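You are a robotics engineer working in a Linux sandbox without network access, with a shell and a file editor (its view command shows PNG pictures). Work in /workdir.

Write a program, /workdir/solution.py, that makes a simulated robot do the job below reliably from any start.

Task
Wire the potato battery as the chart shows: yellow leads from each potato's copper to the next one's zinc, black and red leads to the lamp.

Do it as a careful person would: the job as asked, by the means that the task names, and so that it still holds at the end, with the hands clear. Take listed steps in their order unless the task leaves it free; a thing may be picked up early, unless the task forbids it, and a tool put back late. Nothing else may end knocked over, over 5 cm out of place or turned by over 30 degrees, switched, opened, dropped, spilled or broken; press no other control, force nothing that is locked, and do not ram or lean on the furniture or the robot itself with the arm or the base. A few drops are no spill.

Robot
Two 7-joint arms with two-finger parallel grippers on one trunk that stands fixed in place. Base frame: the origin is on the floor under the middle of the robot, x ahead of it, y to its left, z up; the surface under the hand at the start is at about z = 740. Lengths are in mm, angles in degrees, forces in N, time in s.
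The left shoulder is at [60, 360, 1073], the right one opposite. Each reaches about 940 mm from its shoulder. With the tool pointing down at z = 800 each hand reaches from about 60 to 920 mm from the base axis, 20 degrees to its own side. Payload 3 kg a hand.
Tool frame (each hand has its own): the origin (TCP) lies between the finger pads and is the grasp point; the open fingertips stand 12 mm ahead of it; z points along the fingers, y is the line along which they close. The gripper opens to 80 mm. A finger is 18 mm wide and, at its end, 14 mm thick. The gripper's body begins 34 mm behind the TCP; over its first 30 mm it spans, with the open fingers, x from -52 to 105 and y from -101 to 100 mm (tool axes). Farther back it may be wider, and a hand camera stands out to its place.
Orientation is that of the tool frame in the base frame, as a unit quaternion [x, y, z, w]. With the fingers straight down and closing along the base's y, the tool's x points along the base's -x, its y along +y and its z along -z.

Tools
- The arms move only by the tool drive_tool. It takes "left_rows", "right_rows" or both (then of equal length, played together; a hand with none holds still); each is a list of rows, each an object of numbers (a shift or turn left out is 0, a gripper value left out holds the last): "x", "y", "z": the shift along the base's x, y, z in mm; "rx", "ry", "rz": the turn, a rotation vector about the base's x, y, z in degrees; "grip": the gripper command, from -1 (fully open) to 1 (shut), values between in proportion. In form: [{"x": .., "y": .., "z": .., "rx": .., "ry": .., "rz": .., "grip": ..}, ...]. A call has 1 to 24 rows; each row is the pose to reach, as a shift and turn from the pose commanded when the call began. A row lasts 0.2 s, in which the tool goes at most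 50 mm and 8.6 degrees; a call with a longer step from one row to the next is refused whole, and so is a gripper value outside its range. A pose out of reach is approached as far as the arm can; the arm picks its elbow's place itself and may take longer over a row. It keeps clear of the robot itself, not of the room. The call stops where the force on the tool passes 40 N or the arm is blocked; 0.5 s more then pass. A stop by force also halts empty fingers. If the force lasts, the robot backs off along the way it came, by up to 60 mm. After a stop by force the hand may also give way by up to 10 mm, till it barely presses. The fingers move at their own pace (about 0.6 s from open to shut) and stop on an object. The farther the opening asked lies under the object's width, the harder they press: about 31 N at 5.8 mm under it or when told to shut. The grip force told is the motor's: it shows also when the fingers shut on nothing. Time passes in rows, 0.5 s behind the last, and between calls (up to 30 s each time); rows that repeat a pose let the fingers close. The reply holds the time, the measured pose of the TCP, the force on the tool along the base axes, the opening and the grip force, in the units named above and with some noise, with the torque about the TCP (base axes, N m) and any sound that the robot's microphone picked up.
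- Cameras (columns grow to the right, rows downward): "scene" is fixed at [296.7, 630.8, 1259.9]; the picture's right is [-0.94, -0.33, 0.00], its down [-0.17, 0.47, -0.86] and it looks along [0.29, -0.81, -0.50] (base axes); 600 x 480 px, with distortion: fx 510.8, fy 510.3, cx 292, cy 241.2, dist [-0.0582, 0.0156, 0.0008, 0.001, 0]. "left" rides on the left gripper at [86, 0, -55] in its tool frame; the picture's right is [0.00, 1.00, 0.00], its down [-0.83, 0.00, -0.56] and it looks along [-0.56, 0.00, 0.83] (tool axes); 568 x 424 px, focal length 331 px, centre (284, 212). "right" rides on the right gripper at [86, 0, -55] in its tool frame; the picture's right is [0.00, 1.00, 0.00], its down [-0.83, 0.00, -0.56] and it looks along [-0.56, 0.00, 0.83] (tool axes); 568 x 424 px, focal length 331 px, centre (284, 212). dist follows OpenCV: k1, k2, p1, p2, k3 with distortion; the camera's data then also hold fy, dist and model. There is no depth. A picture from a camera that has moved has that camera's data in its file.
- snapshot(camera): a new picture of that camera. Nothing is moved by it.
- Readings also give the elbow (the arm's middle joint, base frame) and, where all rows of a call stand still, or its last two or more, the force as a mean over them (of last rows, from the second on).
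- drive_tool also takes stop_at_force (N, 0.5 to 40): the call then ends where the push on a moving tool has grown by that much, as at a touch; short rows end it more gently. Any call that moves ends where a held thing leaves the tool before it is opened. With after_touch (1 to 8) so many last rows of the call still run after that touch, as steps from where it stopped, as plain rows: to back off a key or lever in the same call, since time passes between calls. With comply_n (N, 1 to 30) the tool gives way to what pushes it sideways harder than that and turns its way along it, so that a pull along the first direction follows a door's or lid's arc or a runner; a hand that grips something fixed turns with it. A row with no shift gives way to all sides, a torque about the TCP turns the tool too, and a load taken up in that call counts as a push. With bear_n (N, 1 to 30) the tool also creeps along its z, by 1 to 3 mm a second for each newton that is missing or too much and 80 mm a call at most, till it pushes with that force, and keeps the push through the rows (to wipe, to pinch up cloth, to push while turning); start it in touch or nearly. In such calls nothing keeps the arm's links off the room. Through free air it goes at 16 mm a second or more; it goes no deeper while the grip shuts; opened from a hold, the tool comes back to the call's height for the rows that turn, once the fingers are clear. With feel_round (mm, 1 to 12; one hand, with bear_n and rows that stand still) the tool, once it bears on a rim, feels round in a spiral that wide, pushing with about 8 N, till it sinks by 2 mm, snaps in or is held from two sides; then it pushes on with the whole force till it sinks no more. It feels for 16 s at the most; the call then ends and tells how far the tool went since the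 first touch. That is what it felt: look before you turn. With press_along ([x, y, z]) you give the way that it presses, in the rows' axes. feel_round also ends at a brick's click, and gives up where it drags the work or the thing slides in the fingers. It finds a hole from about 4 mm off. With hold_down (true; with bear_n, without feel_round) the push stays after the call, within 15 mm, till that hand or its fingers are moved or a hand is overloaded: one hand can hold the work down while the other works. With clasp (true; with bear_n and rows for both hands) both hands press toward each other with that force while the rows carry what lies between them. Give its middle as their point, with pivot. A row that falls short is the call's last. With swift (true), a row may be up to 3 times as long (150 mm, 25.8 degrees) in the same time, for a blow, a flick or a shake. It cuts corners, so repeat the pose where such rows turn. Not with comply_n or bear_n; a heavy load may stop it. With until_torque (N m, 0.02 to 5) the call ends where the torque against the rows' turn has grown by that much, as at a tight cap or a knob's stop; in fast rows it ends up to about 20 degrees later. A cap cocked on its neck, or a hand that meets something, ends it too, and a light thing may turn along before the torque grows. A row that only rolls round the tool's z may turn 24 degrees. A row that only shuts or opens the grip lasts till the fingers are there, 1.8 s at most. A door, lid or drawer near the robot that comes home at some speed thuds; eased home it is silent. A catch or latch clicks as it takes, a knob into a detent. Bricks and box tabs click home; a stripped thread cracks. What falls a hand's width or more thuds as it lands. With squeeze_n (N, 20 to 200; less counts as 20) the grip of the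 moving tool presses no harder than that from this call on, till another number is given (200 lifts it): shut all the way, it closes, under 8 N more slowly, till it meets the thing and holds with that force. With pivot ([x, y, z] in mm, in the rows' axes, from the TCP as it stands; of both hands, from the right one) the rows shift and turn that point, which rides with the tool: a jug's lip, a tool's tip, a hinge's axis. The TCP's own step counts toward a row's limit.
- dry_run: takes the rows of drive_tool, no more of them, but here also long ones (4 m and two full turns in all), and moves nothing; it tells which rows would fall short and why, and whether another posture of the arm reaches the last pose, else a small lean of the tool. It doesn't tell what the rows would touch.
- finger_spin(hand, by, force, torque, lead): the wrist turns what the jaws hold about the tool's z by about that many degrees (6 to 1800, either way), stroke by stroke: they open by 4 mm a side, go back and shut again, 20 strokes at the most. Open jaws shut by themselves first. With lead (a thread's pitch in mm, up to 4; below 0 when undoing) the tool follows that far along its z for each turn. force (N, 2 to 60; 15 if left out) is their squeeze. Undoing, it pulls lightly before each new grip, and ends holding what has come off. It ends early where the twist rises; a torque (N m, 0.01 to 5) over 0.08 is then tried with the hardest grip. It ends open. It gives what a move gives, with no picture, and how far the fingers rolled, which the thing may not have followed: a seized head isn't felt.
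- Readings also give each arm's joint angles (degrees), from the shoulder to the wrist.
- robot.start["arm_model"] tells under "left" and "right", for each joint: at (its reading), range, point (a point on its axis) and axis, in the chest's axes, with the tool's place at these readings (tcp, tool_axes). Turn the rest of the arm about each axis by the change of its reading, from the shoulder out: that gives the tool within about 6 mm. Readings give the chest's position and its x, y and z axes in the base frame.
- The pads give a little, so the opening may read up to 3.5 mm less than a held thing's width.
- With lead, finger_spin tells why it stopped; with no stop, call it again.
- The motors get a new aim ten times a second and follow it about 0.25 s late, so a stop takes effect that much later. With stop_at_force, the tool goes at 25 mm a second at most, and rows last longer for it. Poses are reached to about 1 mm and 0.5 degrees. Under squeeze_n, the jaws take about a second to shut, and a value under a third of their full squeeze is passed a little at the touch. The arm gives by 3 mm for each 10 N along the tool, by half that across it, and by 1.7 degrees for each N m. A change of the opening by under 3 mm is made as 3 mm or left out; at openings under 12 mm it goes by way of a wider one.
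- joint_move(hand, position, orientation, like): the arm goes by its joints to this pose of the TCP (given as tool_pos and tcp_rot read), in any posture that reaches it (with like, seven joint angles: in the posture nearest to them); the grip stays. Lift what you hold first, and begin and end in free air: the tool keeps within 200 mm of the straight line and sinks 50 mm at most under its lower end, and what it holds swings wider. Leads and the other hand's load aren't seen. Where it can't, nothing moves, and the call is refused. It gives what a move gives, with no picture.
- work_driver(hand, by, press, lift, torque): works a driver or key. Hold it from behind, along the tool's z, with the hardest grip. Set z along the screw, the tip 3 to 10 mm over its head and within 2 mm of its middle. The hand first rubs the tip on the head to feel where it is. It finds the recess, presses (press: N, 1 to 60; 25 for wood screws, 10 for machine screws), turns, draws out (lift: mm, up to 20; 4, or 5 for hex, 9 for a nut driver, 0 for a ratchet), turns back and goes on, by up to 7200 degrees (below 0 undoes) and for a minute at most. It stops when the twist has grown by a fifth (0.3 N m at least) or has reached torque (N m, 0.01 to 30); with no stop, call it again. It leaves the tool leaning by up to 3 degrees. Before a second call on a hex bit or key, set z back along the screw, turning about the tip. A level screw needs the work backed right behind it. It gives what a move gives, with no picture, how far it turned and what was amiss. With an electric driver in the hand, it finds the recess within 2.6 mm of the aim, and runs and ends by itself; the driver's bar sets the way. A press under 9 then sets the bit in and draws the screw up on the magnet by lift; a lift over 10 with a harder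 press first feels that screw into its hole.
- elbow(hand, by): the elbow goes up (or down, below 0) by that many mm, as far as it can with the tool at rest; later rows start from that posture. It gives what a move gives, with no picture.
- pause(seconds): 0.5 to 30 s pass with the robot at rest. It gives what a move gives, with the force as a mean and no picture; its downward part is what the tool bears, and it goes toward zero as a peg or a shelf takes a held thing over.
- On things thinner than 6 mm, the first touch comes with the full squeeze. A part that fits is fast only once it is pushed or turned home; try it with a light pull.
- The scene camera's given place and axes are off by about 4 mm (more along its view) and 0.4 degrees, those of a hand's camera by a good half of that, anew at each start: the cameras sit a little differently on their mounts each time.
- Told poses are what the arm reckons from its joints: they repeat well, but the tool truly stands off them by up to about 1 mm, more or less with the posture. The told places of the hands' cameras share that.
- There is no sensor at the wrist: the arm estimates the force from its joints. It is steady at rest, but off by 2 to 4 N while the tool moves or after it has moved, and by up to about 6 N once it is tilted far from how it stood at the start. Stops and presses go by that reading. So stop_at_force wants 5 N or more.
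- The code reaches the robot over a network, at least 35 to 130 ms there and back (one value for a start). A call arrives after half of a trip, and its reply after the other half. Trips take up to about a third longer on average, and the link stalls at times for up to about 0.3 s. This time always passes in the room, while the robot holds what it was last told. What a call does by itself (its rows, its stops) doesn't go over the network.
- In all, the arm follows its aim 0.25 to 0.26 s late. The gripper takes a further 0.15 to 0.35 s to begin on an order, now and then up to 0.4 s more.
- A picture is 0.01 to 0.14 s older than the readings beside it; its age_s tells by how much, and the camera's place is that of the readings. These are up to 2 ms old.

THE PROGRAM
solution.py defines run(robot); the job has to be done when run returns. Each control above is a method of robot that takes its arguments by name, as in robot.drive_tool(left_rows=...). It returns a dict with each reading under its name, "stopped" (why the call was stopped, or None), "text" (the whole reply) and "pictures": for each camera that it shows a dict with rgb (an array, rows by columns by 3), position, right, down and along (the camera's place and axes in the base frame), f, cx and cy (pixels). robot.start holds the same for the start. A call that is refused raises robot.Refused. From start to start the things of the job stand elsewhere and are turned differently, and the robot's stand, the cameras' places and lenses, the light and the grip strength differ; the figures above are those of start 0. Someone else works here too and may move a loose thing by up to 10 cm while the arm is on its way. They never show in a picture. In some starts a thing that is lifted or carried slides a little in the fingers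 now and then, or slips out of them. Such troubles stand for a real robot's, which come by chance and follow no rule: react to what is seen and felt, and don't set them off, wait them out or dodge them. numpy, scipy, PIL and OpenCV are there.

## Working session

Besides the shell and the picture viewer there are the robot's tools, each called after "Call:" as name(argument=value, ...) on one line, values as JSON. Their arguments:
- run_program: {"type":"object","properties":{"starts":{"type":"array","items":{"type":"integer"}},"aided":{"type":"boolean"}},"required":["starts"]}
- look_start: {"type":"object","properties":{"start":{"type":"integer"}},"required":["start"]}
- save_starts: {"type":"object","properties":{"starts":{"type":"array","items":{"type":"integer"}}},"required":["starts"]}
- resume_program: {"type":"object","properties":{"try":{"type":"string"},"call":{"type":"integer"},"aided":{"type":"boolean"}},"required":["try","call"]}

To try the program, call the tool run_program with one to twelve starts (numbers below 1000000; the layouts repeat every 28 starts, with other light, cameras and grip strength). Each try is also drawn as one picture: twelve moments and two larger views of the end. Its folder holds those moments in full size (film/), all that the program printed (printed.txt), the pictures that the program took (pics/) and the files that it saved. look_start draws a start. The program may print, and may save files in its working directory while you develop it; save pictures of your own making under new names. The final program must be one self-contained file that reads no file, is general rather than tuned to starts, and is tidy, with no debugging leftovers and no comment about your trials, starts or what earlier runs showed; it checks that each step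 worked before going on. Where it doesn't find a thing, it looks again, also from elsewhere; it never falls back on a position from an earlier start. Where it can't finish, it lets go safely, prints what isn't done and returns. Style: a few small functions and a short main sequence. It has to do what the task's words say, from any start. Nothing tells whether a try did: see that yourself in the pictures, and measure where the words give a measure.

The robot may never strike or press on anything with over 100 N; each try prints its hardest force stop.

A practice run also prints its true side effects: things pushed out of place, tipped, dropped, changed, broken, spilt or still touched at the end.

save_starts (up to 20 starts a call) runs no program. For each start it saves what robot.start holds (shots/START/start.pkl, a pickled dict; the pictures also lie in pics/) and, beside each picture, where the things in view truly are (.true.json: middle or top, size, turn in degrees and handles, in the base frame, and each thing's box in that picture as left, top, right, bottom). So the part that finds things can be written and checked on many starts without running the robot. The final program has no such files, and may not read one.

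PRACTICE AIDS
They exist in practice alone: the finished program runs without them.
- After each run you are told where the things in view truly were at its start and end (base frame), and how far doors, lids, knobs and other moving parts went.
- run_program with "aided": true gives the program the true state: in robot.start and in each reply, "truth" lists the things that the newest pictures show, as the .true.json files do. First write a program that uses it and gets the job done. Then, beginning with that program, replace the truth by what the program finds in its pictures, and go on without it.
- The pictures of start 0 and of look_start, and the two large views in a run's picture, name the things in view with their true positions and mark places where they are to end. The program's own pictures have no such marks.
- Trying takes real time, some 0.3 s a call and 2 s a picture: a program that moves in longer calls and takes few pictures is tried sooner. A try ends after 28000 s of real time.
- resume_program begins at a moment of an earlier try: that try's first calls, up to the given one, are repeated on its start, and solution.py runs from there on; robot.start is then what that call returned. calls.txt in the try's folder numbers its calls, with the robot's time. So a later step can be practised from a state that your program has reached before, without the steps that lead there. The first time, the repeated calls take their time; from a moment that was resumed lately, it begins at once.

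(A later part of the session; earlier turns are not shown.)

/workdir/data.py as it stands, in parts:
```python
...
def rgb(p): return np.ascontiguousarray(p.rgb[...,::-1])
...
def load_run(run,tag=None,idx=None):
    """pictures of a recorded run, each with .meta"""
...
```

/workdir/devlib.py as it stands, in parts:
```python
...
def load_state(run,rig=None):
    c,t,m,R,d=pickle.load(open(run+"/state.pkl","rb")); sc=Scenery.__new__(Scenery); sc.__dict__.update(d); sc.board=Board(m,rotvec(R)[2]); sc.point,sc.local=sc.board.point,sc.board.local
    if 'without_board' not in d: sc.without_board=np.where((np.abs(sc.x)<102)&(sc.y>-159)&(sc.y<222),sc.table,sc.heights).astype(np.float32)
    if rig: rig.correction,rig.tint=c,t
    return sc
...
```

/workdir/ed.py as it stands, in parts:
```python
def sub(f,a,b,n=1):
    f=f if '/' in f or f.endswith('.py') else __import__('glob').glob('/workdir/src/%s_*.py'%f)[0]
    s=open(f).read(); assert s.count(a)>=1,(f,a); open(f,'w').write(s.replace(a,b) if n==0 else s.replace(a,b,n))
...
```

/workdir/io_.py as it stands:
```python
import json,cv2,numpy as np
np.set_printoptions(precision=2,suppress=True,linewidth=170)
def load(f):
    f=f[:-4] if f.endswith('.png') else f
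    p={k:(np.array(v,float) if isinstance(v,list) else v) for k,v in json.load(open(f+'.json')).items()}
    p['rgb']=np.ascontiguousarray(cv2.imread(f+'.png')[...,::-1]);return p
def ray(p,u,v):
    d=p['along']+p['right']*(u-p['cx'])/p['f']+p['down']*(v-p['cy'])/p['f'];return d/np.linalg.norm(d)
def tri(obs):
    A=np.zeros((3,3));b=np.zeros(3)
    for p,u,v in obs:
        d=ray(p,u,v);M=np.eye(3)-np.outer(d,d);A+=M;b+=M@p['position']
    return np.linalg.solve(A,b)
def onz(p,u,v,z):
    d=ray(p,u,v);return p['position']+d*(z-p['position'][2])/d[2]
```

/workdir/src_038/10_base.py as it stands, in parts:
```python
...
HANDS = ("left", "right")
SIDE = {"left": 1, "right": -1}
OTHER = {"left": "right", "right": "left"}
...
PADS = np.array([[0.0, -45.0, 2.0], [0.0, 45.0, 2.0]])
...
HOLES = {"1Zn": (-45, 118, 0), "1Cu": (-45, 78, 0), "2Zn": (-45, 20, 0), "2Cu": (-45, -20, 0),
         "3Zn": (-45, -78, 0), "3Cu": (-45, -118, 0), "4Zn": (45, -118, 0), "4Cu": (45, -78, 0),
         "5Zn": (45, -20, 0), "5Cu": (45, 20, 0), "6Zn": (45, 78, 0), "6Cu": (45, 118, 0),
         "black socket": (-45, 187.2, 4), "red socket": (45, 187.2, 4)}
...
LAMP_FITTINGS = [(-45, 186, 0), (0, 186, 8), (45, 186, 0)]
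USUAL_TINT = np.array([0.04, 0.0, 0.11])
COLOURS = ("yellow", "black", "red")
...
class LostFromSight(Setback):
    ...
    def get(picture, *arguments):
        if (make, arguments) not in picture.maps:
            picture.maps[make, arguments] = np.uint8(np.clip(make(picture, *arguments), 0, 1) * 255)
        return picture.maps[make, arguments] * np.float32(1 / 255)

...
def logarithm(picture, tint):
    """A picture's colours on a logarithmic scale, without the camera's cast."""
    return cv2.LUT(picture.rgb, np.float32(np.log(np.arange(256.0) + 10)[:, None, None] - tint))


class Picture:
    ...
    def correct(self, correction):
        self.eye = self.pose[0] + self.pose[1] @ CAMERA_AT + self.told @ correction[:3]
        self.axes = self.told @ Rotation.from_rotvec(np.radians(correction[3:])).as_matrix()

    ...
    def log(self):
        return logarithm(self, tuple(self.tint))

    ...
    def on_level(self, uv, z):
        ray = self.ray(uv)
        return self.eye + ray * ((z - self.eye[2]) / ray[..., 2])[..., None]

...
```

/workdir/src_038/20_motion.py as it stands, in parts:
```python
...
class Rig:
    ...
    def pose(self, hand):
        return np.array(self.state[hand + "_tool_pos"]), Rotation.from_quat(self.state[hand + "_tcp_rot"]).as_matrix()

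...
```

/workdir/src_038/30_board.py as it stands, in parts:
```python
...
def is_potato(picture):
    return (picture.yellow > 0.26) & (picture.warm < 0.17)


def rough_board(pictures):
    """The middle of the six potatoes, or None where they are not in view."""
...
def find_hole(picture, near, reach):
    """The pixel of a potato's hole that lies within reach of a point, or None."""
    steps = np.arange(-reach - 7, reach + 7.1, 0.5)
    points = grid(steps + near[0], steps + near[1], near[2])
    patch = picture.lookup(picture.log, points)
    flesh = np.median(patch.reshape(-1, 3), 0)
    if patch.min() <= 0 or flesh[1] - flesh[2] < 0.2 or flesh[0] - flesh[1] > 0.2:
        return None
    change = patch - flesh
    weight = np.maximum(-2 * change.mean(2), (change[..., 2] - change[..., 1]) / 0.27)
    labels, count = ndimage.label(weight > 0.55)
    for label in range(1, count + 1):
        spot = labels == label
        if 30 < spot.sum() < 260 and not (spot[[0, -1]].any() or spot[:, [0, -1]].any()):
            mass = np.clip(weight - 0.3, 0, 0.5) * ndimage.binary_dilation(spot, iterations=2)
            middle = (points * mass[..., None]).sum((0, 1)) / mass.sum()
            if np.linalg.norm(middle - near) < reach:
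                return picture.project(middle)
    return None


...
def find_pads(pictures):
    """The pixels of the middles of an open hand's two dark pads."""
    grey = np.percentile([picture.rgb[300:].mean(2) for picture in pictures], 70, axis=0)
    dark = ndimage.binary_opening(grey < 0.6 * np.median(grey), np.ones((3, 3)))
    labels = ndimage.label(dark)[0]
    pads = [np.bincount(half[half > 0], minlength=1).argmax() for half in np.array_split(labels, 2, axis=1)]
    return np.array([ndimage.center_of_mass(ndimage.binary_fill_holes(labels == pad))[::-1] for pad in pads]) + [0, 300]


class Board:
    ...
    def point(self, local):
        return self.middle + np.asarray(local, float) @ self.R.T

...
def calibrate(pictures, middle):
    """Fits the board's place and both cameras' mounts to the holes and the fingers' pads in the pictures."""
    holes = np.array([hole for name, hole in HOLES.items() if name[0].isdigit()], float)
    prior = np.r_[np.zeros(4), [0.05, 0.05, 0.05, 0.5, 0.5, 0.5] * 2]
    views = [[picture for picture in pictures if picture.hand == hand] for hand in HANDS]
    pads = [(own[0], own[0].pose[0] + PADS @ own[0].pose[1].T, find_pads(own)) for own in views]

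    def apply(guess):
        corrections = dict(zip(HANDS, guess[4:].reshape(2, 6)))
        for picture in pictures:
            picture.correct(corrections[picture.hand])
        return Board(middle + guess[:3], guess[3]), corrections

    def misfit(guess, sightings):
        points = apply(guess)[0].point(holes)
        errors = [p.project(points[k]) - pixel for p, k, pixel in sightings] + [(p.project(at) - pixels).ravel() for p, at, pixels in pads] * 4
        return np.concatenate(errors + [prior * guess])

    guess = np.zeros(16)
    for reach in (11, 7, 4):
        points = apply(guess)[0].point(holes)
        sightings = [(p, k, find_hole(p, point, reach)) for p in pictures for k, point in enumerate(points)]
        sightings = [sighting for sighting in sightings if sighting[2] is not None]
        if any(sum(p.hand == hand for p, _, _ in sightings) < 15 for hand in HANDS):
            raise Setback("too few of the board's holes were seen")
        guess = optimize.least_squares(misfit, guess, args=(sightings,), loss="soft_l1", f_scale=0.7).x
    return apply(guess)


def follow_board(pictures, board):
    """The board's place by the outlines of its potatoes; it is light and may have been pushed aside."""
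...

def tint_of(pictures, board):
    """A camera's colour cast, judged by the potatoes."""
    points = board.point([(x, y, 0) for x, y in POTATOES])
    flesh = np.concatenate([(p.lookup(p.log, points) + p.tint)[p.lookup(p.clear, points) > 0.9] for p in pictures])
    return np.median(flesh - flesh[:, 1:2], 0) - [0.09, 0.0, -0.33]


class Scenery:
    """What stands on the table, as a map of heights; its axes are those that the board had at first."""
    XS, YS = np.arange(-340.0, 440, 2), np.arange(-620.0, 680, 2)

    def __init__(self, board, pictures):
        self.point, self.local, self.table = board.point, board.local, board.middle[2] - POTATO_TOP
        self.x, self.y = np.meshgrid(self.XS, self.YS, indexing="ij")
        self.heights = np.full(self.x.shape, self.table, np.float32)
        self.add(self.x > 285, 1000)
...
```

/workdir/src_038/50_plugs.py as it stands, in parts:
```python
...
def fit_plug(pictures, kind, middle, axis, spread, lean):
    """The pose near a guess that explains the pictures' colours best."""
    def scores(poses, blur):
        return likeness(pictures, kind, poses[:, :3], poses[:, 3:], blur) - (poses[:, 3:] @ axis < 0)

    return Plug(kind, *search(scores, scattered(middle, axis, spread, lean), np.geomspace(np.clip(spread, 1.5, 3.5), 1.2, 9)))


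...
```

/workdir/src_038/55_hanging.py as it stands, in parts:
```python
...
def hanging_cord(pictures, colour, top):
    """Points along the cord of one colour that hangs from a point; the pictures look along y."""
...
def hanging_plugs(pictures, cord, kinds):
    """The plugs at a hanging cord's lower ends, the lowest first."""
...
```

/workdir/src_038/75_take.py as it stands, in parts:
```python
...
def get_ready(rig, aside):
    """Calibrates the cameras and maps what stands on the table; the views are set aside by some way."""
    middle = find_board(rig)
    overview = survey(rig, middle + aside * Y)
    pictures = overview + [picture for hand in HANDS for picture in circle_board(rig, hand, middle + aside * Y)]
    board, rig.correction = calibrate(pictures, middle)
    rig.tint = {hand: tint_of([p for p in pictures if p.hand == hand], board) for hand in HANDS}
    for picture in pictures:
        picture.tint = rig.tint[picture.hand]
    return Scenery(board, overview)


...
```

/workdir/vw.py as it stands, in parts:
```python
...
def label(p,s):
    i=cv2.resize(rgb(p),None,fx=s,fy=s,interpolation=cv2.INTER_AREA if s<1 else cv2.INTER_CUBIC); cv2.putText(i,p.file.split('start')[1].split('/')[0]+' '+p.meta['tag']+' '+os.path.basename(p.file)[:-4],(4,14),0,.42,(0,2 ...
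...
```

```bash
cd /workdir && sed -n 60,170p src/75_take.py; cat src/70_grasp.py
```

```text
def creep(rig, hand, goal, step, limit):
    """Goes straight to a point in short steps; tells whether it got there without meeting a force."""
    position, R = rig.aim[hand]
    count = int(np.linalg.norm(goal - position) / step) + 1
    for part in np.array_split(np.linspace(position, goal, count + 1)[1:], (count - 1) // 24 + 1):
        if rig.drive({hand: [(point, R) for point in part]}, stop_at_force=limit):
            return False
    return True


def still_there(picture, grasp, colour):
    """Whether a close picture shows the plug or the cord where the survey had it."""
    image = plug_map(picture, grasp.plug.kind) if grasp.plug else cord_map(picture, colour)
    points = grasp.plug.at(np.array([-8.0, 0, 8])) if grasp.plug else grasp.target
    return picture.lookup(cv2.dilate(image, np.ones((11, 11))), points).mean() > 0.3


def close_on(rig, scenery, hand, grasp, colour):
    """Brings a hand down on a lead and closes it."""
    rig.grip(hand, grasp.opening)
    for station in way_to(rig, scenery, hand, grasp.position, grasp.R)[:-1]:
        rig.move({hand: station})
    if not still_there(rig.look(hand), grasp, colour):
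        raise Setback("the lead is no longer where it was seen")
    reached = creep(rig, hand, grasp.position + 8 * Z, 20, 8)
    if not (reached and any(creep(rig, hand, grasp.position + rise * Z, 1.0, 18) for rise in (0 if grasp.plug else -0.7, 2.5))):
        rep(rig, hand, 'down %s' % (rig.pose(hand)[0] - grasp.position))  # dev
        raise Setback("the hand met something above the lead")
    try:
        width = rig.grip(hand, 0)
        note(rig, 'closed', width, rig.force(hand))  # dev
        if not (2 < width < max(grasp.opening - 10, 16) if grasp.plug else width < 5):
            raise Setback(f"the fingers missed their aim (they are {width} mm apart)")
    except Setback:
        rig.grip(hand, grasp.opening)
        raise


def lift(rig, scenery, hand):
    """Raises a lead gently, away from the table's edges; one that is caught somewhere is set down again."""
    position, R = rig.aim[hand]
    x, y, _ = scenery.local(position)
    inward = scenery.point([(max(x, -75), y, 150 - POTATO_TOP), (np.clip(x, -60, 110), max(y, -370), 400 - POTATO_TOP)])
    stations = [position + 60 * Z, *(rig.within_reach(hand, (point, R))[0] for point in inward[int(x > -75):])]
    for count, goal in enumerate(stations):
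        if not creep(rig, hand, goal, 20, 7):
            rep(rig, hand, 'lift')  # dev
            rig.look(hand)  # dev
            for station in [*stations[:count][::-1], position + 25 * Z]:
                creep(rig, hand, station, 20, 10)
            release(rig, scenery, hand)
            raise Setback("the lead got caught or slipped as it was lifted")
        rig.look(hand)  # dev


def release(rig, scenery, hand):
    """Lets go and draws back; above the plugs the fingers open wide, so that no cord stays hanging on them."""
    if rig.shut[hand] or rig.width(hand) < 10:
        rig.grip(hand, rig.width(hand) + 12)
    across_rows = abs(rig.aim[hand][1][:, 1] @ scenery.board.R[:, 0]) > 0.92
    rig.shift(hand, max(scenery.table + (100 if across_rows else 120) - rig.aim[hand][0][2], 5) * Z, 15)
    rig.grip(hand, 80)
    rig.shift(hand, 45 * Z, 20)


def emptiest(scenery, things, strips):
    """Of some strips across the table, the one with the fewest things in it."""
    y = scenery.local(things)[:, 1]
    return min(strips, key=lambda strip: np.exp(-((y - strip) / 35) ** 2).sum())


def park(rig, scenery, hand, things):
    """Lays the lead in a hand out straight at that hand's end of the table."""
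    y, R = emptiest(scenery, things, np.arange(380, 441, 10) if hand == "left" else np.arange(-325, -386, -10)), rest(hand)[1]
    hold_up(rig, scenery, hand)
    for x, height in ((-100, 480), (-100, 310), (10, 150)):
        rig.move({hand: (scenery.point([x, y, height - POTATO_TOP]), R)}, 25)
    spot = rig.within_reach(hand, (scenery.point([130, y, 48 - POTATO_TOP]), R))[0]
    creep(rig, hand, spot, 20, 8)
    release(rig, scenery, hand)
    return spot


def raise_over(rig, scenery, hand, anchor, leash):
    """Lifts the free end of a lead that is plugged in at the anchor, as high as the cord lets it without a pull."""
    outlet, start = anchor + (BODY + SLEEVE) * Z, rig.aim[hand][0] + 50 * Z
    aside = -(max(scenery.local(anchor)[0], 0) + 10) * X - 45 * SIDE[hand] * Y
    top = outlet + aside + np.sqrt((0.86 * leash) ** 2 - aside @ aside) * Z
    for station in (start, (start + top) / 2, top):
        if not creep(rig, hand, station, 20, 7):
            raise Setback("the free end got caught or slipped as it was lifted")


def lay_in_front(rig, scenery, hand, anchor, leash, things):
    """Sets down the free end of a lead that is plugged in at the anchor towards the front, as far as the cord lets it."""
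    near, outlet = np.clip(scenery.local(anchor)[1], -100, 130), anchor + (BODY + SLEEVE) * Z
    y = emptiest(scenery, things[scenery.local(things)[:, 0] < -100], near + np.array([0, -25, 25, -50, 50]))
    way = (scenery.point([-140, y, 0]) - outlet) * [1, 1, 0]
    spot = outlet + way * min(1, 0.8 * leash / np.linalg.norm(way))
    position, R = rig.aim[hand]
    rig.move({hand: (np.r_[(position[:2] + outlet[:2]) / 2, outlet[2] + min(110, 0.6 * leash)], level_with(R[:, 2], -Z) @ R)}, 25)
    for station in (spot + 45 * Z, spot + (-20 if scenery.local(spot)[0] < -120 else 25) * Z):
        if not creep(rig, hand, station, 20, 7):
            break
    release(rig, scenery, hand)
    return spot


# ---------------------------------------------------------------- choosing a grasp

HOUSING = np.r_[box_points((-19, 0, 19), np.linspace(-97, 97, 17), [-34]), box_points((-24, 24), (-100, 0, 100), [-100]),
                box_points((-50, -36), (-16, 0, 16), (-50, -85)), box_points((70, 86, 103), (-13, 0, 13), [-44]),
                box_points((35, 52), [0], [-65]), box_points((-44, 44), (-30, 30), (-110, -200))]


def finger_points(opening):
    half = np.r_[box_points((-9, 0, 9), opening / 2 + np.array([0, 7, 14]), [12]), box_points((-9, 9), [opening / 2 + 14], [-8]),
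                 box_points((-9, 9), [opening / 2 + 21], [-17]), box_points((-9, 9), [opening / 2 + 27], [-27])]
    return np.r_[half, half * [1, -1, 1], box_points((-9, 9), [0], [12])]


class Grasp:
    """A way to take a lead: by a plug, or else by its cord at the target point.

    For a lead that is plugged in, leash is the length of cord up to that end.
    """

    def __init__(self, target, plug, position, R, opening, cost):
        self.target, self.plug, self.position, self.R, self.opening, self.cost = target, plug, position, R, opening, cost
        self.leash, self.dangles = CORD, False


class GraspFinder:
    """Tries hand poses round the plugs and cords of a layout against the scenery."""
    TILTS = [(turn(Y, pitch) @ turn(X, lean), 0.4 * abs(pitch) + 0.7 * abs(lean))
             for pitch in (0, -4, 4, -10, 10, -20, 20) for lean in (0, -4, 4, -10, 10, -20, 20)]
    # Where the target lies between the pads (aside, ahead), and what that costs.
    HOLDS = {"standing": [(0, 7, 0)], "cord": [(0, 6, 0), (0, 8.5, 1.5), (0, 10.6, 3)], "across": [(0, 3, 0), (0, 6.3, 1.5), (0, 8, 3)],
             "lengthwise": [(aside, 8.5, 4 * abs(aside)) for aside in (0, -4, 4, -8, 8, -12, 12)]}

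    def __init__(self, layout):
        self.layout, self.scenery, self.seated, self.loose = layout, layout.scenery, layout.seated, layout.plugs
        wired = list(self.seated + (BODY + 22) * Z)
        heights = self.scenery.with_posts(wired + [plug.middle + 8 * Z for plug in self.loose if plug.axis[2] < -0.8])
        self.tight, self.wide = (cv2.dilate(heights, cv2.getStructuringElement(cv2.MORPH_ELLIPSE, (size, size))) for size in (3, 7))
        self.bare = cv2.dilate(self.scenery.with_posts(wired), np.ones((2, 2)))

    def poses(self, target, along, plug, skews=(0, -25, 25, -45, 45)):
        """The best free pose for each way of turning the hand round a target."""
        standing = abs(along[2]) > 0.8
        heading = np.degrees(np.arctan2(along[1], along[0]))
        for skew, side in itertools.product(range(-75, 91, 15) if standing else skews, (0, 180)):
            off = 0 if standing else np.radians(abs(skew))
            opening = min(18 * abs(np.tan(off)) + (13 if plug else 3) / abs(np.cos(off)) + (8 if plug else 10), 66)
            holds = self.HOLDS["standing" if standing else "cord" if not plug else "across" if off < 1 else "lengthwise"]
            options = list(itertools.product(self.TILTS[:1] if standing else self.TILTS, holds))
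            Rs = frame(-Z, turn(Z, heading + skew + side) @ X) @ np.array([M for (M, _), _ in options])
            places = target - np.einsum("nij,nj->ni", Rs, [(aside, 0, depth) for _, (aside, depth, _) in options])
            fingers = self.clearance(places, Rs, finger_points(opening), self.bare if standing else self.tight)
            housing, margin = (self.clearance(places, Rs, HOUSING, heights) for heights in (self.tight, self.wide))
            costs = [tilt[1] + hold[2] for tilt, hold in options] + 2 * np.clip(6 - margin, 0, 5) + 50 * (margin < 1) + 35 * off + 40 * (off > 1)
            costs = np.where((fingers > -0.4) & (housing > 1), costs, np.inf)
            best = costs.argmin()
            if np.isfinite(costs[best]):
                yield Grasp(target, plug, places[best], Rs[best], opening, costs[best])

    def clearance(self, places, Rs, points, heights):
        points = places[:, None] + points @ Rs.transpose(0, 2, 1)
        return (points[..., 2] - self.scenery.height(points, heights)).min(1)

    def resting(self, point, radius):
        """The point, set onto the surface where it is nearly on it."""
        floor = self.scenery.height(point) + radius
        return np.r_[point[:2], floor if point[2] < floor + 1.5 else point[2]]

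    def on_body(self, plug):
        """Grasps across a plug's body; where there is little room for that, also from tip to sleeve."""
        grasps = list(self.poses(self.resting(plug.middle, RADIUS), plug.axis, plug))
        if all(grasp.cost > 70 for grasp in grasps) and abs(plug.axis[2]) < 0.4:
            grasps += self.poses(self.resting(plug.at((TIP - SLEEVE) / 2), RADIUS), plug.axis, plug, (-60, 60, -70, 70, -80, 80, 90))
        return grasps

    def plug_grasps(self, colour):
        """Grasps on the loose plugs of one colour of lead; those that stand in a rack come first."""
        for plug in (plug for plug in self.loose if plug.colour == colour):
            for grasp in self.on_body(plug):
                grasp.cost += (plug.kind == "zinc") * (30 + 2000 * max(0.78 - plug.score, 0)) - 150 * (plug.axis[2] < -0.8)
                yield grasp

    def free_end_grasps(self, plug):
        """Grasps on or next to the free plug of a lead that is plugged in; best are those from which it will dangle."""
        points = self.layout.cords[plug.colour]
        to_end = cord_distance(points, plug.at(-24), 4.5 if plug.colour == "yellow" else 7.0) + 4
        for i, grasp in self.pinches(points, to_end < 110):
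            grasp.leash, grasp.dangles = CORD - to_end[i], 20 < to_end[i] < 55
            grasp.cost += 1.5 * abs(to_end[i] - 34) + 200 * (not grasp.dangles)
            yield grasp
        among_plugs = np.linalg.norm((self.seated - plug.middle)[:, :2], axis=1).min() < 42
        for grasp in self.on_body(plug):
            grasp.cost += 1200 if among_plugs else 200
            yield grasp

    def tether_grasps(self, colour, anchor, before):
        """Grasps far out on the cord that leaves the anchor; what lay there before or leads to another plug is not part of it."""
        points, others = self.layout.cords[colour], self.seated[np.linalg.norm(self.seated - anchor, axis=1) > 1]
        if colour == "yellow":
            points = points[(cKDTree(before).query(points)[0] > 2.5) & (cord_distance(points, others + CORD_OUTLET) > 160)]
        to_anchor = cord_distance(points, anchor + CORD_OUTLET, 9.0 if colour == "yellow" else 25.0)
        if colour == "red":
            to_anchor = np.where(np.isinf(to_anchor), np.linalg.norm(points - anchor - CORD_OUTLET, axis=1) + 30, to_anchor)
        for i, grasp in self.pinches(points, (to_anchor > 110) & (to_anchor < CORD + 40)):
            grasp.leash = min(to_anchor[i], CORD - 50)
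            grasp.cost += 600 + abs(CORD - 50 - to_anchor[i])
            yield grasp

    def pinches(self, points, allowed):
        """Grasps at even stretches of the allowed cord points, each with its point's number."""
        along, even = directions(points)
        usable = np.flatnonzero(even & (np.abs(along[:, 2]) < 0.7) & allowed)
        for i in usable[np.unique(points[usable] // 8, axis=0, return_index=True)[1]]:
            target = self.resting(points[i], 1.5)
            for grasp in list(self.poses(target, along[i], None)) or self.poses(target, along[i], None, (-60, 60, -69, 69)):
                grasp.cost += 10 * (target[2] < self.scenery.height(target) + 3)
                yield i, grasp

    def maybe_wired(self, points, before):
        """Which cord points a wired lead could reach, and that did not lie there before the wiring began."""
        in_reach = cKDTree(self.seated + (BODY + SLEEVE) * Z).query(points, 2)[0].sum(1) < CORD
        moved = cKDTree(before).query(points)[0] > 4
        return in_reach & np.array([moved[group].mean() > 0.3 for group in cKDTree(points).query_ball_point(points, 15.0)], bool)

    def cord_grasps(self, colour, before):
        """Grasps on the cords, best near a lead's end; short pieces and what may be wired already are in doubt."""
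        points = self.layout.cords[colour]
        to_end = cord_distance(points, [plug.at(-24) for plug in self.loose if plug.colour == colour])
        to_wired = cord_distance(points, self.seated + CORD_OUTLET)
        doubt = 150 * (piece_sizes(points) < 20) + self.maybe_wired(points, before) * np.where(to_end < 70, 100, 500) * (colour == "yellow")
        for i, grasp in self.pinches(points, to_wired > np.minimum(2 * to_end, 200)):
            from_end = min(to_end[i], abs(CORD - to_end[i])) if np.isfinite(to_end[i]) else 90
            grasp.cost += 30 + 0.7 * max(from_end - 50, 0) + doubt[i]
            yield grasp

    def crowding(self, grasp):
        """What else would come between or under the fingers."""
        def count(points, reach):
            x, y, z = np.abs((points - grasp.position) @ grasp.R - [0, 0, -20]).T
            return np.sum((x < 11) & (y < grasp.opening / 2 + reach) & (z < 34))

        cords = np.concatenate(list(self.layout.cords.values()))
        own = np.linalg.norm(cords - grasp.target, axis=1) < (8 if grasp.plug else 0)
        if not grasp.plug:
            own = cord_distance(cords, [grasp.target], 4.5) < 20
        plugs = np.reshape([plug.at(np.arange(-18.0, 31, 4)) for plug in self.loose if plug is not grasp.plug], (-1, 3))
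        soles = grasp.position + box_points((-6, 0, 6), np.outer((-1, 1), grasp.opening / 2 + np.array([4, 11])).ravel(), [10]) @ grasp.R.T
        busy = np.clip(self.layout.busyness(soles) / 0.2 - 1, 0, 1).mean()
        return 70 * (count(cords[~own], 0) > 1) + 25 * (count(cords[~own], 14) > 1) + 300 * (count(plugs, 19) > 0) + 50 * busy

    def urgency(self, targets, colour):
        """Leads near the potatoes get harder to take as the plugs go in, so they come first; above all those on or behind the board."""
        points = self.layout.cords[colour]
        x, y, _ = self.scenery.local(points).T
        on_board = [plug.at(-24) for plug in self.loose if np.all(np.abs(self.scenery.local(plug.middle)[:2] - [0, 20]) < [125, 170])]
        urgent = points[cord_distance(points, [*on_board, *points[(x > 100) & (x < 160) & (np.abs(y - 20) < 170)]]) < 150]
        x, y, _ = self.scenery.local(targets).T
        near = np.select([(np.abs(y) > 235) | (x > 190), x > 60, x > -110], [0, 70, 50], 15)
        return near + 170 * (cKDTree(urgent).query(targets)[0] < 35)

    def burden(self, grasps, colour):
        """A lead under another one drags that along, and near the table's front edge may throw it off."""
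        points = np.concatenate([self.layout.cords[shade] for shade in COLOURS if shade in (colour, "yellow", "red")])
        on_cord = np.reshape([grasp.plug.at(-30) if grasp.plug else grasp.target for grasp in grasps], (-1, 3))
        under = cKDTree(points[lies_under(points)]).query(on_cord)[0] < [15 if grasp.plug else 5 for grasp in grasps]
        return under * np.where(self.scenery.local(on_cord)[:, 0] < -110, 80, 30)

    def ranked(self, found, colour, failures):
        """The grasps, best first; places where one failed come late."""
        targets = np.reshape([grasp.target for grasp in found], (-1, 3))
        for grasp, urgency in zip(found, self.urgency(targets, colour) - self.burden(found, colour)):
            grasp.cost += sum(cost * (np.linalg.norm(grasp.target - place) < reach) for place, reach, cost in failures) - urgency
        found = sorted(found, key=lambda grasp: grasp.cost)[:400]
        for grasp in found:
            grasp.cost += self.crowding(grasp)
        return sorted(found, key=lambda grasp: grasp.cost)


def cord_distance(points, ends, reach=7.0):
    """Each point's distance along the cords from the nearest of the ends."""
    gaps, nearest = cKDTree(points).query(np.reshape(ends, (-1, 3)))
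    if not np.any(gaps < 14):
        return np.full(len(points), np.inf)
    return csgraph.dijkstra(links(points, reach), indices=nearest[gaps < 14], min_only=True)
```

```bash
cd /workdir && cat ed.py | head -30 && cat > /tmp/e.py <<'E'
import sys; sys.path.insert(0,'/workdir')
from ed import *
sub('10','USUAL_TINT = np.array([0.04, 0.0, 0.11])','USUAL_TINT, PAD_COLOUR, WASHED_OUT = np.array([0.04, 0.0, 0.11]), np.array([3.935, 3.887, 3.836]), 250')
sub('10',"without the camera's cast.","without the camera's cast and gain.")
sub('30','return (picture.yellow > 0.26) & (picture.warm < 0.17)','return ((picture.yellow > 0.26) | (picture.rgb[..., 1] > WASHED_OUT)) & (picture.warm < 0.17)')
sub('30','''    if patch.min() <= 0 or flesh[1] - flesh[2] < 0.2 or flesh[0] - flesh[1] > 0.2:
''','''    washed_out = flesh[1] + picture.tint[1] > np.log(WASHED_OUT + 10)
    if patch.min() <= 0 or (flesh[1] - flesh[2] < 0.2 and not washed_out) or flesh[0] - flesh[1] > 0.2:
''')
sub('30','''    """The pixels of the middles of an open hand's two dark pads."""''','''    """Masks of an open hand's two dark pads."""''')
sub('30','''    labels = ndimage.label(dark)[0]
''','''    labels = np.pad(ndimage.label(dark)[0], ((300, 0), (0, 0)))
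''')
sub('30','''    return np.array([ndimage.center_of_mass(ndimage.binary_fill_holes(labels == pad))[::-1] for pad in pads]) + [0, 300]
''','''    return [ndimage.binary_fill_holes(labels == pad) for pad in pads]


def tint_of(pictures):
    """A camera's colour cast and gain, judged by the pads, which are never washed out."""
    inside = ndimage.binary_erosion(np.any(find_pads(pictures), 0), iterations=3)
    return np.log(np.median([picture.rgb[inside].mean(0) for picture in pictures], 0) + 10) - PAD_COLOUR
''')
sub('30','''    pads = [(own[0], own[0].pose[0] + PADS @ own[0].pose[1].T, find_pads(own)) for own in views]
''','''    pads = [(own[0], own[0].pose[0] + PADS @ own[0].pose[1].T, [ndimage.center_of_mass(pad)[::-1] for pad in find_pads(own)]) for own in views]
''')
s=open('/workdir/src/30_board.py').read()
a=s.index('def tint_of(pictures, board)'); b=s.index('class Scenery')
open('/workdir/src/30_board.py','w').write(s[:a]+s[b:])
sub('75','''    board, rig.correction = calibrate(pictures, middle)
    rig.tint = {hand: tint_of([p for p in pictures if p.hand == hand], board) for hand in HANDS}
    for picture in pictures:
        picture.tint = rig.tint[picture.hand]
''','''    rig.tint = {hand: tint_of([p for p in pictures if p.hand == hand]) for hand in HANDS}
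    for picture in pictures:
        picture.tint = rig.tint[picture.hand]
    board, rig.correction = calibrate(pictures, middle)
''')
E
python /tmp/e.py; diff -r src_038 src
cat > t83.py <<'E'
from data import *
import re,multiprocessing as mp
def one(r):
    cv2.setNumThreads(1)
    sc=load_state(r); N=open(r+'/notes.txt').read().split('\n'); out=[r[5:]]
    P=load_run(r,idx=set(range(0,33)))
    old={p.hand:p.tint for p in P}; oc=pickle.load(open(r+'/state.pkl','rb'))[0]
    for p in P: p.tint=USUAL_TINT; p.correct(np.zeros(6))
    mid=rough_board(P[:2]); P=P[2:]
    new={h:tint_of([p for p in P if p.hand==h]) for h in HANDS}
    for p in P: p.tint=new[p.hand]
    b,c=calibrate(P,mid); s2=Scenery(b,P[:21])
    out.append('  tint %s %s board %s %.2f corr %.2f rack %.1f heights %d'%(new['left'],new['right'],b.middle-sc.board.middle,b.yaw-sc.board.yaw,max(np.abs(c[h]-oc[h]).max() for h in HANDS),np.abs(s2.rack_holes-sc.rack_holes).max(),(np.abs(s2.heights-sc.heights)>10).sum()))
    res={}
    for l in N:
        m=re.match(r'\s*\d+ #(\d+) (near|board) (\S+)',l)
        if not m: continue
        i=int(m[1])
        if m[2]=='board':
            if len(res.get('board',[]))>=2: continue
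            Q=load_run(r,idx=set(range(i-20,i+1))); v=[]
            for T in (old,new):
                for p in Q: p.tint=T[p.hand]
                follow_board(Q,sc.board); v.append(follow_board.last[1])
            res.setdefault('board',[]).append(v); continue
        if len(res.get(m[3],[]))>=5: continue
        Q=load_run(r,idx=set(range(i-2,i+1))); v=[]
        at=Q[0].pose[0]-75*SIDE[Q[0].hand]*Y
        for T in (old,new):
            for p in Q: p.tint=T[p.hand]; p.maps={}
            v.append(fit_plug(Q,m[3],at,-Z,4.,.3).score)
        res.setdefault(m[3],[]).append(v)
    out.append('  '+' '.join('%s %s'%(k,np.mean(v,0)) for k,v in sorted(res.items())))
    return '\n'.join(out)
if __name__=='__main__':
    for s in mp.Pool(os.cpu_count()).imap(one,sorted(glob.glob('runs/038_start*')+glob.glob('runs/036_start2[01]*'))): print(s,flush=True)
E
nproc; time python t83.py
```

```text
def sub(f,a,b,n=1):
    f=f if '/' in f or f.endswith('.py') else __import__('glob').glob('/workdir/src/%s_*.py'%f)[0]
    s=open(f).read(); assert s.count(a)>=1,(f,a); open(f,'w').write(s.replace(a,b) if n==0 else s.replace(a,b,n))
def between(f,a,b,new):
    f=f if '/' in f or f.endswith('.py') else __import__('glob').glob('/workdir/src/%s_*.py'%f)[0]
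    s=open(f).read(); i=s.index(a); j=s.index(b,i) if b else len(s); open(f,'w').write(s[:i]+new+s[j:])
diff -r src_038/10_base.py src/10_base.py
34c34
< USUAL_TINT = np.array([0.04, 0.0, 0.11])
---
> USUAL_TINT, PAD_COLOUR, WASHED_OUT = np.array([0.04, 0.0, 0.11]), np.array([3.935, 3.887, 3.836]), 250
124c124
<     """A picture's colours on a logarithmic scale, without the camera's cast."""
---
>     """A picture's colours on a logarithmic scale, without the camera's cast and gain."""
diff -r src_038/30_board.py src/30_board.py
6c6
<     return (picture.yellow > 0.26) & (picture.warm < 0.17)
---
>     return ((picture.yellow > 0.26) | (picture.rgb[..., 1] > WASHED_OUT)) & (picture.warm < 0.17)
27c27,28
<     if patch.min() <= 0 or flesh[1] - flesh[2] < 0.2 or flesh[0] - flesh[1] > 0.2:
---
>     washed_out = flesh[1] + picture.tint[1] > np.log(WASHED_OUT + 10)
>     if patch.min() <= 0 or (flesh[1] - flesh[2] < 0.2 and not washed_out) or flesh[0] - flesh[1] > 0.2:
53c54
<     """The pixels of the middles of an open hand's two dark pads."""
---
>     """Masks of an open hand's two dark pads."""
56c57
<     labels = ndimage.label(dark)[0]
---
>     labels = np.pad(ndimage.label(dark)[0], ((300, 0), (0, 0)))
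58c59,65
<     return np.array([ndimage.center_of_mass(ndimage.binary_fill_holes(labels == pad))[::-1] for pad in pads]) + [0, 300]
---
>     return [ndimage.binary_fill_holes(labels == pad) for pad in pads]
> 
> 
> def tint_of(pictures):
>     """A camera's colour cast and gain, judged by the pads, which are never washed out."""
>     inside = ndimage.binary_erosion(np.any(find_pads(pictures), 0), iterations=3)
>     return np.log(np.median([picture.rgb[inside].mean(0) for picture in pictures], 0) + 10) - PAD_COLOUR
79c86
<     pads = [(own[0], own[0].pose[0] + PADS @ own[0].pose[1].T, find_pads(own)) for own in views]
---
>     pads = [(own[0], own[0].pose[0] + PADS @ own[0].pose[1].T, [ndimage.center_of_mass(pad)[::-1] for pad in find_pads(own)]) for own in views]
122,128d128
< 
< 
< def tint_of(pictures, board):
<     """A camera's colour cast, judged by the potatoes."""
<     points = board.point([(x, y, 0) for x, y in POTATOES])
<     flesh = np.concatenate([(p.lookup(p.log, points) + p.tint)[p.lookup(p.clear, points) > 0.9] for p in pictures])
<     return np.median(flesh - flesh[:, 1:2], 0) - [0.09, 0.0, -0.33]
diff -r src_038/75_take.py src/75_take.py
36,37c36
<     board, rig.correction = calibrate(pictures, middle)
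<     rig.tint = {hand: tint_of([p for p in pictures if p.hand == hand], board) for hand in HANDS}
---
>     rig.tint = {hand: tint_of([p for p in pictures if p.hand == hand]) for hand in HANDS}
39a39
>     board, rig.correction = calibrate(pictures, middle)
2
036_start201
  tint [-0.14 -0.18 -0.05] [-0.01 -0.02  0.08] board [-0.  0.  0.] -0.00 corr 0.00 rack 0.0 heights 78
  black [0.88 0.86] board [-1.57 -1.56] copper [0.89 0.9 ] red [0.99 1.  ] zinc [0.85 0.84]
036_start202
  tint [0.07 0.05 0.17] [0.13 0.09 0.21] board [-0.  0. -0.] 0.00 corr 0.00 rack 0.0 heights 157
  black [0.97 0.98] board [-1.58 -1.58] copper [0.87 0.87] red [0.97 0.97] zinc [0.86 0.86]
036_start204
  tint [ 0.01 -0.03  0.07] [ 0.02 -0.02  0.06] board [ 0. -0.  0.] 0.00 corr 0.00 rack 0.0 heights 92
  black [0.81 0.81] board [-1.56 -1.57] copper [0.87 0.88] red [0.98 0.97] zinc [0.85 0.85]
036_start208
  tint [-0.08 -0.08  0.05] [0.07 0.02 0.13] board [-0.  0. -0.] 0.00 corr 0.00 rack 0.0 heights 54
  black [1.02 1.03] board [-1.56 -1.55] copper [0.94 0.94] red [0.99 0.99] zinc [0.88 0.88]
036_start210
  tint [-0.06 -0.09  0.03] [0.12 0.13 0.25] board [-0. -0.  0.] 0.00 corr 0.00 rack 0.0 heights 184
  black [0.95 0.9 ] board [-1.59 -1.58] copper [0.87 0.87] red [1.08 1.09] zinc [0.84 0.84]
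036_start212
  tint [-0.02 -0.04  0.09] [-0.06 -0.08  0.04] board [-0.  0.  0.] 0.00 corr 0.00 rack 0.0 heights 245
  board [-1.57 -1.58] copper [0.89 0.9 ] zinc [0.87 0.87]
036_start213
  tint [0.08 0.02 0.13] [ 0.01 -0.03  0.08] board [-0. -0. -0.] -0.00 corr 0.00 rack 0.0 heights 98
  board [-1.58 -1.59] copper [0.84 0.84] zinc [0.87 0.88]
036_start215
  tint [-0.1  -0.16 -0.07] [0.08 0.   0.07] board [ 0. -0.  0.] 0.00 corr 0.00 rack 0.0 heights 158
  black [0.98 0.99] board [-1.54 -1.54] copper [0.88 0.88] red [0.99 0.99] zinc [0.82 0.82]
036_start217
  tint [0.06 0.02 0.14] [0.17 0.13 0.26] board [ 0.  0. -0.] -0.00 corr 0.00 rack 0.0 heights 115
  black [0.94 0.96] board [-1.56 -1.57] copper [0.86 0.87] red [0.98 0.97] zinc [0.9  0.89]
036_start218
  tint [0.15 0.1  0.23] [0.05 0.03 0.16] board [-0.    0.    0.01] 0.00 corr 0.00 rack 0.0 heights 104
  black [0.97 0.99] board [-1.58 -1.57] copper [0.87 0.86] red [1. 1.] zinc [0.87 0.88]
036_start219
  tint [0.23 0.17 0.25] [0.03 0.   0.09] board [-0. -0.  0.] 0.00 corr 0.00 rack 0.0 heights 89
  board [-1.53 -1.54] copper [0.84 0.85] zinc [0.81 0.81]
038_start214
  tint [0.24 0.19 0.29] [0.09 0.02 0.12] board [0. 0. 0.] -0.00 corr 0.00 rack 0.0 heights 112
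  black [0.98 1.02] board [-1.47 -1.55] copper [0.85 0.83] red [0.94 0.92] zinc [0.8  0.85]
038_start220
  tint [0.05 0.07 0.24] [0.01 0.01 0.16] board [ 0.  0. -0.] 0.00 corr 0.00 rack 0.0 heights 93
  black [0.94 0.93] board [-1.57 -1.58] copper [0.84 0.85] red [0.98 0.97] zinc [0.85 0.84]
038_start221
  tint [0.07 0.04 0.15] [ 0.05 -0.01  0.07] board [-0. -0. -0.] -0.00 corr 0.00 rack 0.0 heights 164
  black [0.97 0.98] board [-1.56 -1.57] copper [0.91 0.9 ] red [1.   0.99] zinc [0.85 0.85]
038_start222
  tint [0.05 0.01 0.15] [0.34 0.35 0.48] board [ 0.11 -0.01 -0.09] 0.03 corr 0.11 rack 0.2 heights 153
  black [0.58 0.85] board [-1.15 -1.57] copper [0.9  0.88] zinc [0.87 0.87]
038_start224
  tint [0.13 0.06 0.19] [ 0.02 -0.    0.11] board [-0. -0.  0.] -0.00 corr 0.00 rack 0.0 heights 111
  black [0.99 0.96] board [-1.59 -1.57] copper [0.87 0.89] red [1.02 1.02] zinc [0.88 0.86]
038_start228
  tint [0.07 0.02 0.12] [-0.14 -0.15 -0.03] board [-0. -0. -0.] 0.00 corr 0.00 rack 0.0 heights 133
  black [1.01 0.97] board [-1.56 -1.56] copper [0.79 0.77] red [0.95 0.95] zinc [0.84 0.85]
038_start230
  tint [0.04 0.05 0.17] [0.12 0.07 0.16] board [-0.  0.  0.] 0.00 corr 0.00 rack 0.0 heights 107
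  black [0.96 1.  ] board [-1.56 -1.57] copper [0.87 0.88] red [0.99 0.98] zinc [0.86 0.83]
038_start236
  tint [ 0.05 -0.03  0.07] [-0.05 -0.01  0.12] board [-0. -0. -0.] 0.00 corr 0.00 rack 0.0 heights 225
  black [1.   0.97] board [-1.55 -1.56] copper [0.86 0.88] red [0.95 0.95] zinc [0.85 0.84]
038_start240
  tint [0.13 0.08 0.19] [0.07 0.03 0.14] board [-0. -0. -0.] -0.00 corr 0.00 rack 0.0 heights 51
  black [0.88 0.9 ] board [-1.57 -1.57] copper [0.82 0.83] red [0.93 0.93] zinc [0.82 0.81]
038_start241
  tint [ 0.02 -0.04  0.04] [0.12 0.07 0.16] board [-0.  0.  0.] -0.00 corr 0.01 rack 0.0 heights 149
  black [0.94 0.97] board [-1.59 -1.58] copper [0.85 0.86] red [1.06 1.06] zinc [0.82 0.81]
038_start244
  tint [ 0.03 -0.01  0.12] [-0.06 -0.12 -0.02] board [0. 0. 0.] 0.00 corr 0.00 rack 0.0 heights 151
  black [1.   1.01] board [-1.59 -1.6 ] copper [0.84 0.85] red [1.04 1.03] zinc [0.87 0.88]
038_start247
  tint [ 0.04 -0.02  0.07] [ 0.05 -0.01  0.07] board [ 0. -0. -0.] 0.00 corr 0.00 rack 0.0 heights 471
  black [0.92 0.9 ] board [-1.55 -1.55] copper [0.87 0.89] red [0.97 0.96] zinc [0.85 0.85]
real	1m28.528s
user	2m41.492s
sys	0m1.998s
```

```bash
cd /workdir && cat > t84.py <<'E'
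from data import *
r='runs/038_start222'; sc=load_state(r)
P=load_run(r,idx=set(range(2,33))); new={h:tint_of([p for p in P if p.hand==h]) for h in HANDS}
def L(a,b):
    Q=load_run(r,idx=set(range(a,b+1)))
    for p in Q: p.tint=new[p.hand]
    return Q
for i in (89,92,494,500,563,598,648):
    Q=L(i-2,i); top=Q[0].meta['poses'][OTHER[Q[0].hand]][0]
    cords={s:hanging_cord(Q,s,top) for s in COLOURS}; col='yellow' if i<100 else 'black'
    print(i,[len(c) for c in cords.values()],[(p.kind,round(p.score,2),(p.middle-top).round()) for p in hanging_plugs(Q,cords[col],['zinc','copper' if i<100 else 'black'])])
for i,n in ((249,'2Cu'),(250,'2Cu'),(395,'4Cu'),(396,'4Cu'),(398,'4Cu'),(451,'5Cu'),(452,'5Cu'),(454,'5Cu')):
    p=L(i,i)[0]; h=sc.board.point(HOLES[n]); px=find_hole(p,h,3.5); print(i,n,None if px is None else p.on_level(px,h[2])-h)
E
python t84.py; grep -h "hardest" runs/03[68]_start*/printed.txt | head -3; for r in runs/03[268]_start*; do grep -B2 -A1 "STOP" $r/notes.txt | grep -B2 -A1 -i "force" | sed "s|^|${r#runs/} |" | cut -c1-190; done | head -90
```

```text
89 [86, 0, 0] [('zinc', np.float32(0.96), array([  -4.,  -41., -336.]))]
92 [106, 0, 0] []
494 [0, 88, 0] [('zinc', np.float32(0.94), array([  11.,   11., -316.]))]
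500 [0, 85, 0] [('zinc', np.float32(0.95), array([  11.,   10., -315.]))]
563 [0, 85, 0] [('zinc', np.float32(0.84), array([   7.,  -11., -296.])), ('zinc', np.float32(0.64), array([  -6.,  -86., -102.]))]
598 [10, 102, 0] [('black', np.float32(0.95), array([  -3.,  -15., -318.]))]
648 [0, 81, 0] [('zinc', np.float32(0.83), array([  -0.,  -16., -299.]))]
249 2Cu [0.2  0.13 0.  ]
250 2Cu [0.17 0.1  0.  ]
395 4Cu None
396 4Cu None
398 4Cu None
451 5Cu None
452 5Cu None
454 5Cu None
032_start112 1306 #345 GRASP yellow right ['right'] None [-28 43 7] 534.7 o21
032_start112 1330 #346 closed 0 [-0.5 1.3 0.3]
032_start112 1336 #347 STOP stopped in row 3 (right hand): the force on the tool changed by as muc [-2.6 -0.3 0.6] [-0.4 -1.1 -2.7]
032_start112 1336 #347 lift right t 1336.4 stopped in row 3 (right hand): the force [578.8, -130.8, 911.2] F [-0.4, -1.1, -2.7] w 0 []
032_start112 --
032_start112 1388 #371 GRASP yellow right ['right'] None [-53 105 4] 618.3 o13
032_start112 1411 #372 closed 1.1 [-1.2 0.6 3.1]
032_start112 1417 #373 STOP stopped in row 3 (right hand): the force on the tool changed by as muc [-1.8 -2.1 0.5] [0.9 -2.8 -5.6]
032_start112 1417 #373 lift right t 1417.3 stopped in row 3 (right hand): the force [552.1, -67.8, 908.5] F [0.9, -2.8, -5.6] w 1.1 []
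032_start117  373 #108 stands 2Zn 0.59 -1
032_start117  373 #108 GRASP yellow left ['left', 'right'] None [103 225 -30] -27 o32
032_start117  404 #109 STOP stopped in row 1 (left hand): the force on the tool passed its limit a [1.4 0.2 0] [1.5 -1.1 -0.6]
032_start117  405 #109 SETBACK the fingers met something
032_start117 --
032_start117 2366 #529 stands black socket 0.67 -1
032_start117 2366 #529 GRASP red left ['left', 'right'] None [-101 178 -19] 4.8 o13
032_start117 2393 #530 STOP stopped in row 8 (left hand): the force on the tool changed by as much [3 -1.2 0.9] [0.6 -0.3 0.7]
032_start117 2393 #530 down [ 0.28 -0.49  6.96] left t 2392.6 stopped in row 8 (left hand): the force  [453.7, 53.3, 782.6] F [3.0, -1.2, 0.9] w 13.4 []
032_start124 1464 #336 stands 5Zn 0.53 -1
032_start124 1464 #336 GRASP yellow right ['left', 'right'] copper [-100 -284 -41] 48.2 o30
032_start124 1488 #337 STOP stopped in row 4 (right hand): the force on the tool changed by as muc [-1.3 1.5 0.8] [1.1 1.3 1.6]
032_start124 1488 #337 down [ 0.36  0.65 14.44] right t 1487.6 stopped in row 4 (right hand): the force [355.6, -355.2, 767.2] F [1.1, 1.3, 1.6] w 30.9 []
032_start128  577 #154 stands 2Zn 0.72 -1
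032_start128  577 #154 GRASP yellow right ['left', 'right'] copper [-40 -407 -41] 1.5 o21
032_start128  606 #155 STOP stopped in row 4 (right hand): the force on the tool changed by as muc [-0.4 -0.6 -1.5] [0.2 -0.9 3.3]
032_start128  606 #155 down [ 0.92  0.51 10.67] right t 605.7 stopped in row 4 (right hand): the force [415.9, -579.4, 764.1] F [0.2, -0.9, 3.3] w 20.7 []
032_start131  652 #169 GRASP yellow left ['left', 'right'] None [-96 -36 -15] 5.6 o13
032_start131  688 #170 closed 1.6 [0.8 -0.8 6.1]
032_start131  695 #171 STOP stopped in row 5 (left hand): the force on the tool changed by as much [1.4 3.1 -4] [0.4 0.6 -0.2]
032_start131  695 #171 lift left t 694.7 stopped in row 5 (left hand): the force  [411.8, -102.9, 910.3] F [1.4, 3.1, -4.0] w 1.3 []
032_start132 2176 #500 free [-117 189 -41] 1.07 red -198.2
032_start132 2176 #500 GRASP red left ['right', 'left'] None [-108 164 -28] 299.6 o21
032_start132 2200 #501 STOP stopped in row 9 (left hand): the force on the tool changed by as much [-1.2 0.6 3.9] [0.6 0.3 0.3]
032_start132 2200 #501 down [-0.68 -0.06  6.81] left t 2200.3 stopped in row 9 (left hand): the force  [393.2, -57.6, 776.2] F [-1.2, 0.6, 3.9] w 21.6 []
032_start132 --
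032_start132 2250 #524 free [-117 189 -41] 1.09 red -254.6
032_start132 2250 #524 GRASP red left ['right', 'left'] None [-107 164 -27] 377.6 o21
032_start132 2274 #525 STOP stopped in row 9 (left hand): the force on the tool changed by as much [-1.7 -0.1 3.9] [-0.1 0.3 0.3]
032_start132 2274 #525 down [-0.13 -0.28  7.71] left t 2274.3 stopped in row 9 (left hand): the force  [396.7, -57.3, 778.4] F [-1.7, -0.1, 3.9] w 21.6 []
036_start198 1535 #360 stands 6Zn 0.63 0
036_start198 1535 #360 GRASP black left ['left', 'right'] None [-109 105 -23] -149.6 o21
036_start198 1564 #361 STOP stopped in row 9 (left hand): the force on the tool changed by as much [0.3 1.3 -0.6] [-2.4 -0.6 0.2]
036_start198 1566 #361 closed 0 [-0.7 -0.4 8.5]
036_start198 --
036_start198 1786 #411 stands black socket 0.69 0
036_start198 1786 #411 GRASP red left ['left', 'right'] None [-167 329 -44] 31.5 o13
036_start198 1814 #412 STOP stopped in row 9 (left hand): the force on the tool passed its limit a [-0.1 0.2 0.6] [-1 -0.5 0.1]
036_start198 1817 #412 closed 0.7 [0.2 0.9 -0.1]
036_start201  242 #82 board [-0.2 -0.33 0.06] -1.6
036_start201  242 #82 GRASP yellow left ['left', 'right'] None [102 226 -30] -91.4 o32
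036_start201  276 #83 STOP stopped in row 1 (left hand): the force on the tool passed its limit a [1.4 1.2 0.2] [-0.3 0.3 -1.2]
036_start201  278 #83 SETBACK the fingers met something
036_start201 --
036_start201  328 #106 board [-0.13 -0.08 0] -1.6
036_start201  328 #106 GRASP yellow left ['left', 'right'] None [102 225 -30] -15.5 o32
036_start201  363 #107 STOP stopped in row 1 (left hand): the force on the tool passed its limit a [-0.2 0.8 0.8] [-0.9 -0.5 -1.8]
036_start201  364 #107 SETBACK the fingers met something
036_start201 --
036_start201 2195 #506 stands black socket 0.64 0
036_start201 2195 #506 GRASP red left ['left', 'right'] None [-102 172 -22] 2.2 o13
036_start201 2222 #507 STOP stopped in row 9 (left hand): the force on the tool changed by as much [-0.1 0.5 1.4] [-0.6 0.3 0.6]
036_start201 2224 #507 closed 0 [2.4 1.8 7.8]
036_start202 1843 #413 stands black socket 0.68 1
036_start202 1843 #413 GRASP red right ['right'] None [-133 20 -46] 47.8 o21
036_start202 1868 #414 STOP stopped in row 4 (right hand): the force on the tool changed by as muc [-2.7 -3.6 -1.1] [-2.4 -1.5 -0.6]
036_start202 1868 #414 down [ 0.52 -0.42 10.92] right t 1867.9 stopped in row 4 (right hand): the force [472.7, -202.4, 762.9] F [-2.4, -1.5, -0.6] w 21.8 []
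036_start204  182 #78 board [-0.35 -0.59 0.04] -1.6
036_start204  182 #78 GRASP yellow right ['left', 'right'] None [107 1 -20] -197.1 o13
036_start204  219 #79 STOP stopped in row 1 (right hand): the force on the tool passed its limit  [1.6 2 -1.5] [0 0.6 0]
036_start204  220 #79 SETBACK the fingers met something
036_start204 --
036_start204  266 #102 board [-0.43 -0.48 -0] -1.6
036_start204  266 #102 GRASP yellow right ['left', 'right'] None [102 -158 -24] -188.9 o13
036_start204  301 #103 STOP stopped in row 1 (right hand): the force on the tool passed its limit  [0.8 2.2 1.2] [0.2 -0.8 -0.3]
036_start204  302 #103 SETBACK the fingers met something
036_start204 --
036_start204  611 #184 stands 2Zn 0.57 -1
036_start204  611 #184 GRASP yellow left ['left', 'right'] None [-120 169 -33] -133.2 o13
036_start204  640 #185 STOP stopped in row 9 (left hand): the force on the tool changed by as much [1 0.4 1.5] [0 1.4 0.2]
036_start204  643 #185 closed 0 [2 -1.4 0.1]
036_start204 --
036_start204  814 #220 stands 2Zn 0.58 -2
036_start204  814 #220 GRASP yellow left ['left', 'right'] None [-141 171 -33] -125.7 o13
036_start204  845 #221 STOP stopped in row 9 (left hand): the force on the tool changed by as much [1.1 1.6 1.4] [-0.5 1.9 0.5]
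036_start204  847 #221 closed 0.6 [-0.9 0.7 6.6]
036_start208 1686 #385 GRASP black left ['left', 'right'] None [-16 -159 -8] 8 o13
036_start208 1718 #386 closed 0.4 [0.9 -0.6 -0.2]
036_start208 1724 #387 STOP stopped in row 4 (left hand): the force on the tool changed by as much [1.9 0.6 -3.4] [0.1 2.8 -0.3]
036_start208 1724 #387 lift left t 1724.3 stopped in row 4 (left hand): the force  [440.1, -228.6, 909.6] F [1.9, 0.6, -3.4] w 0 []
036_start212  478 #125 board [-0.29 -0.11 0.07] -1.6
```

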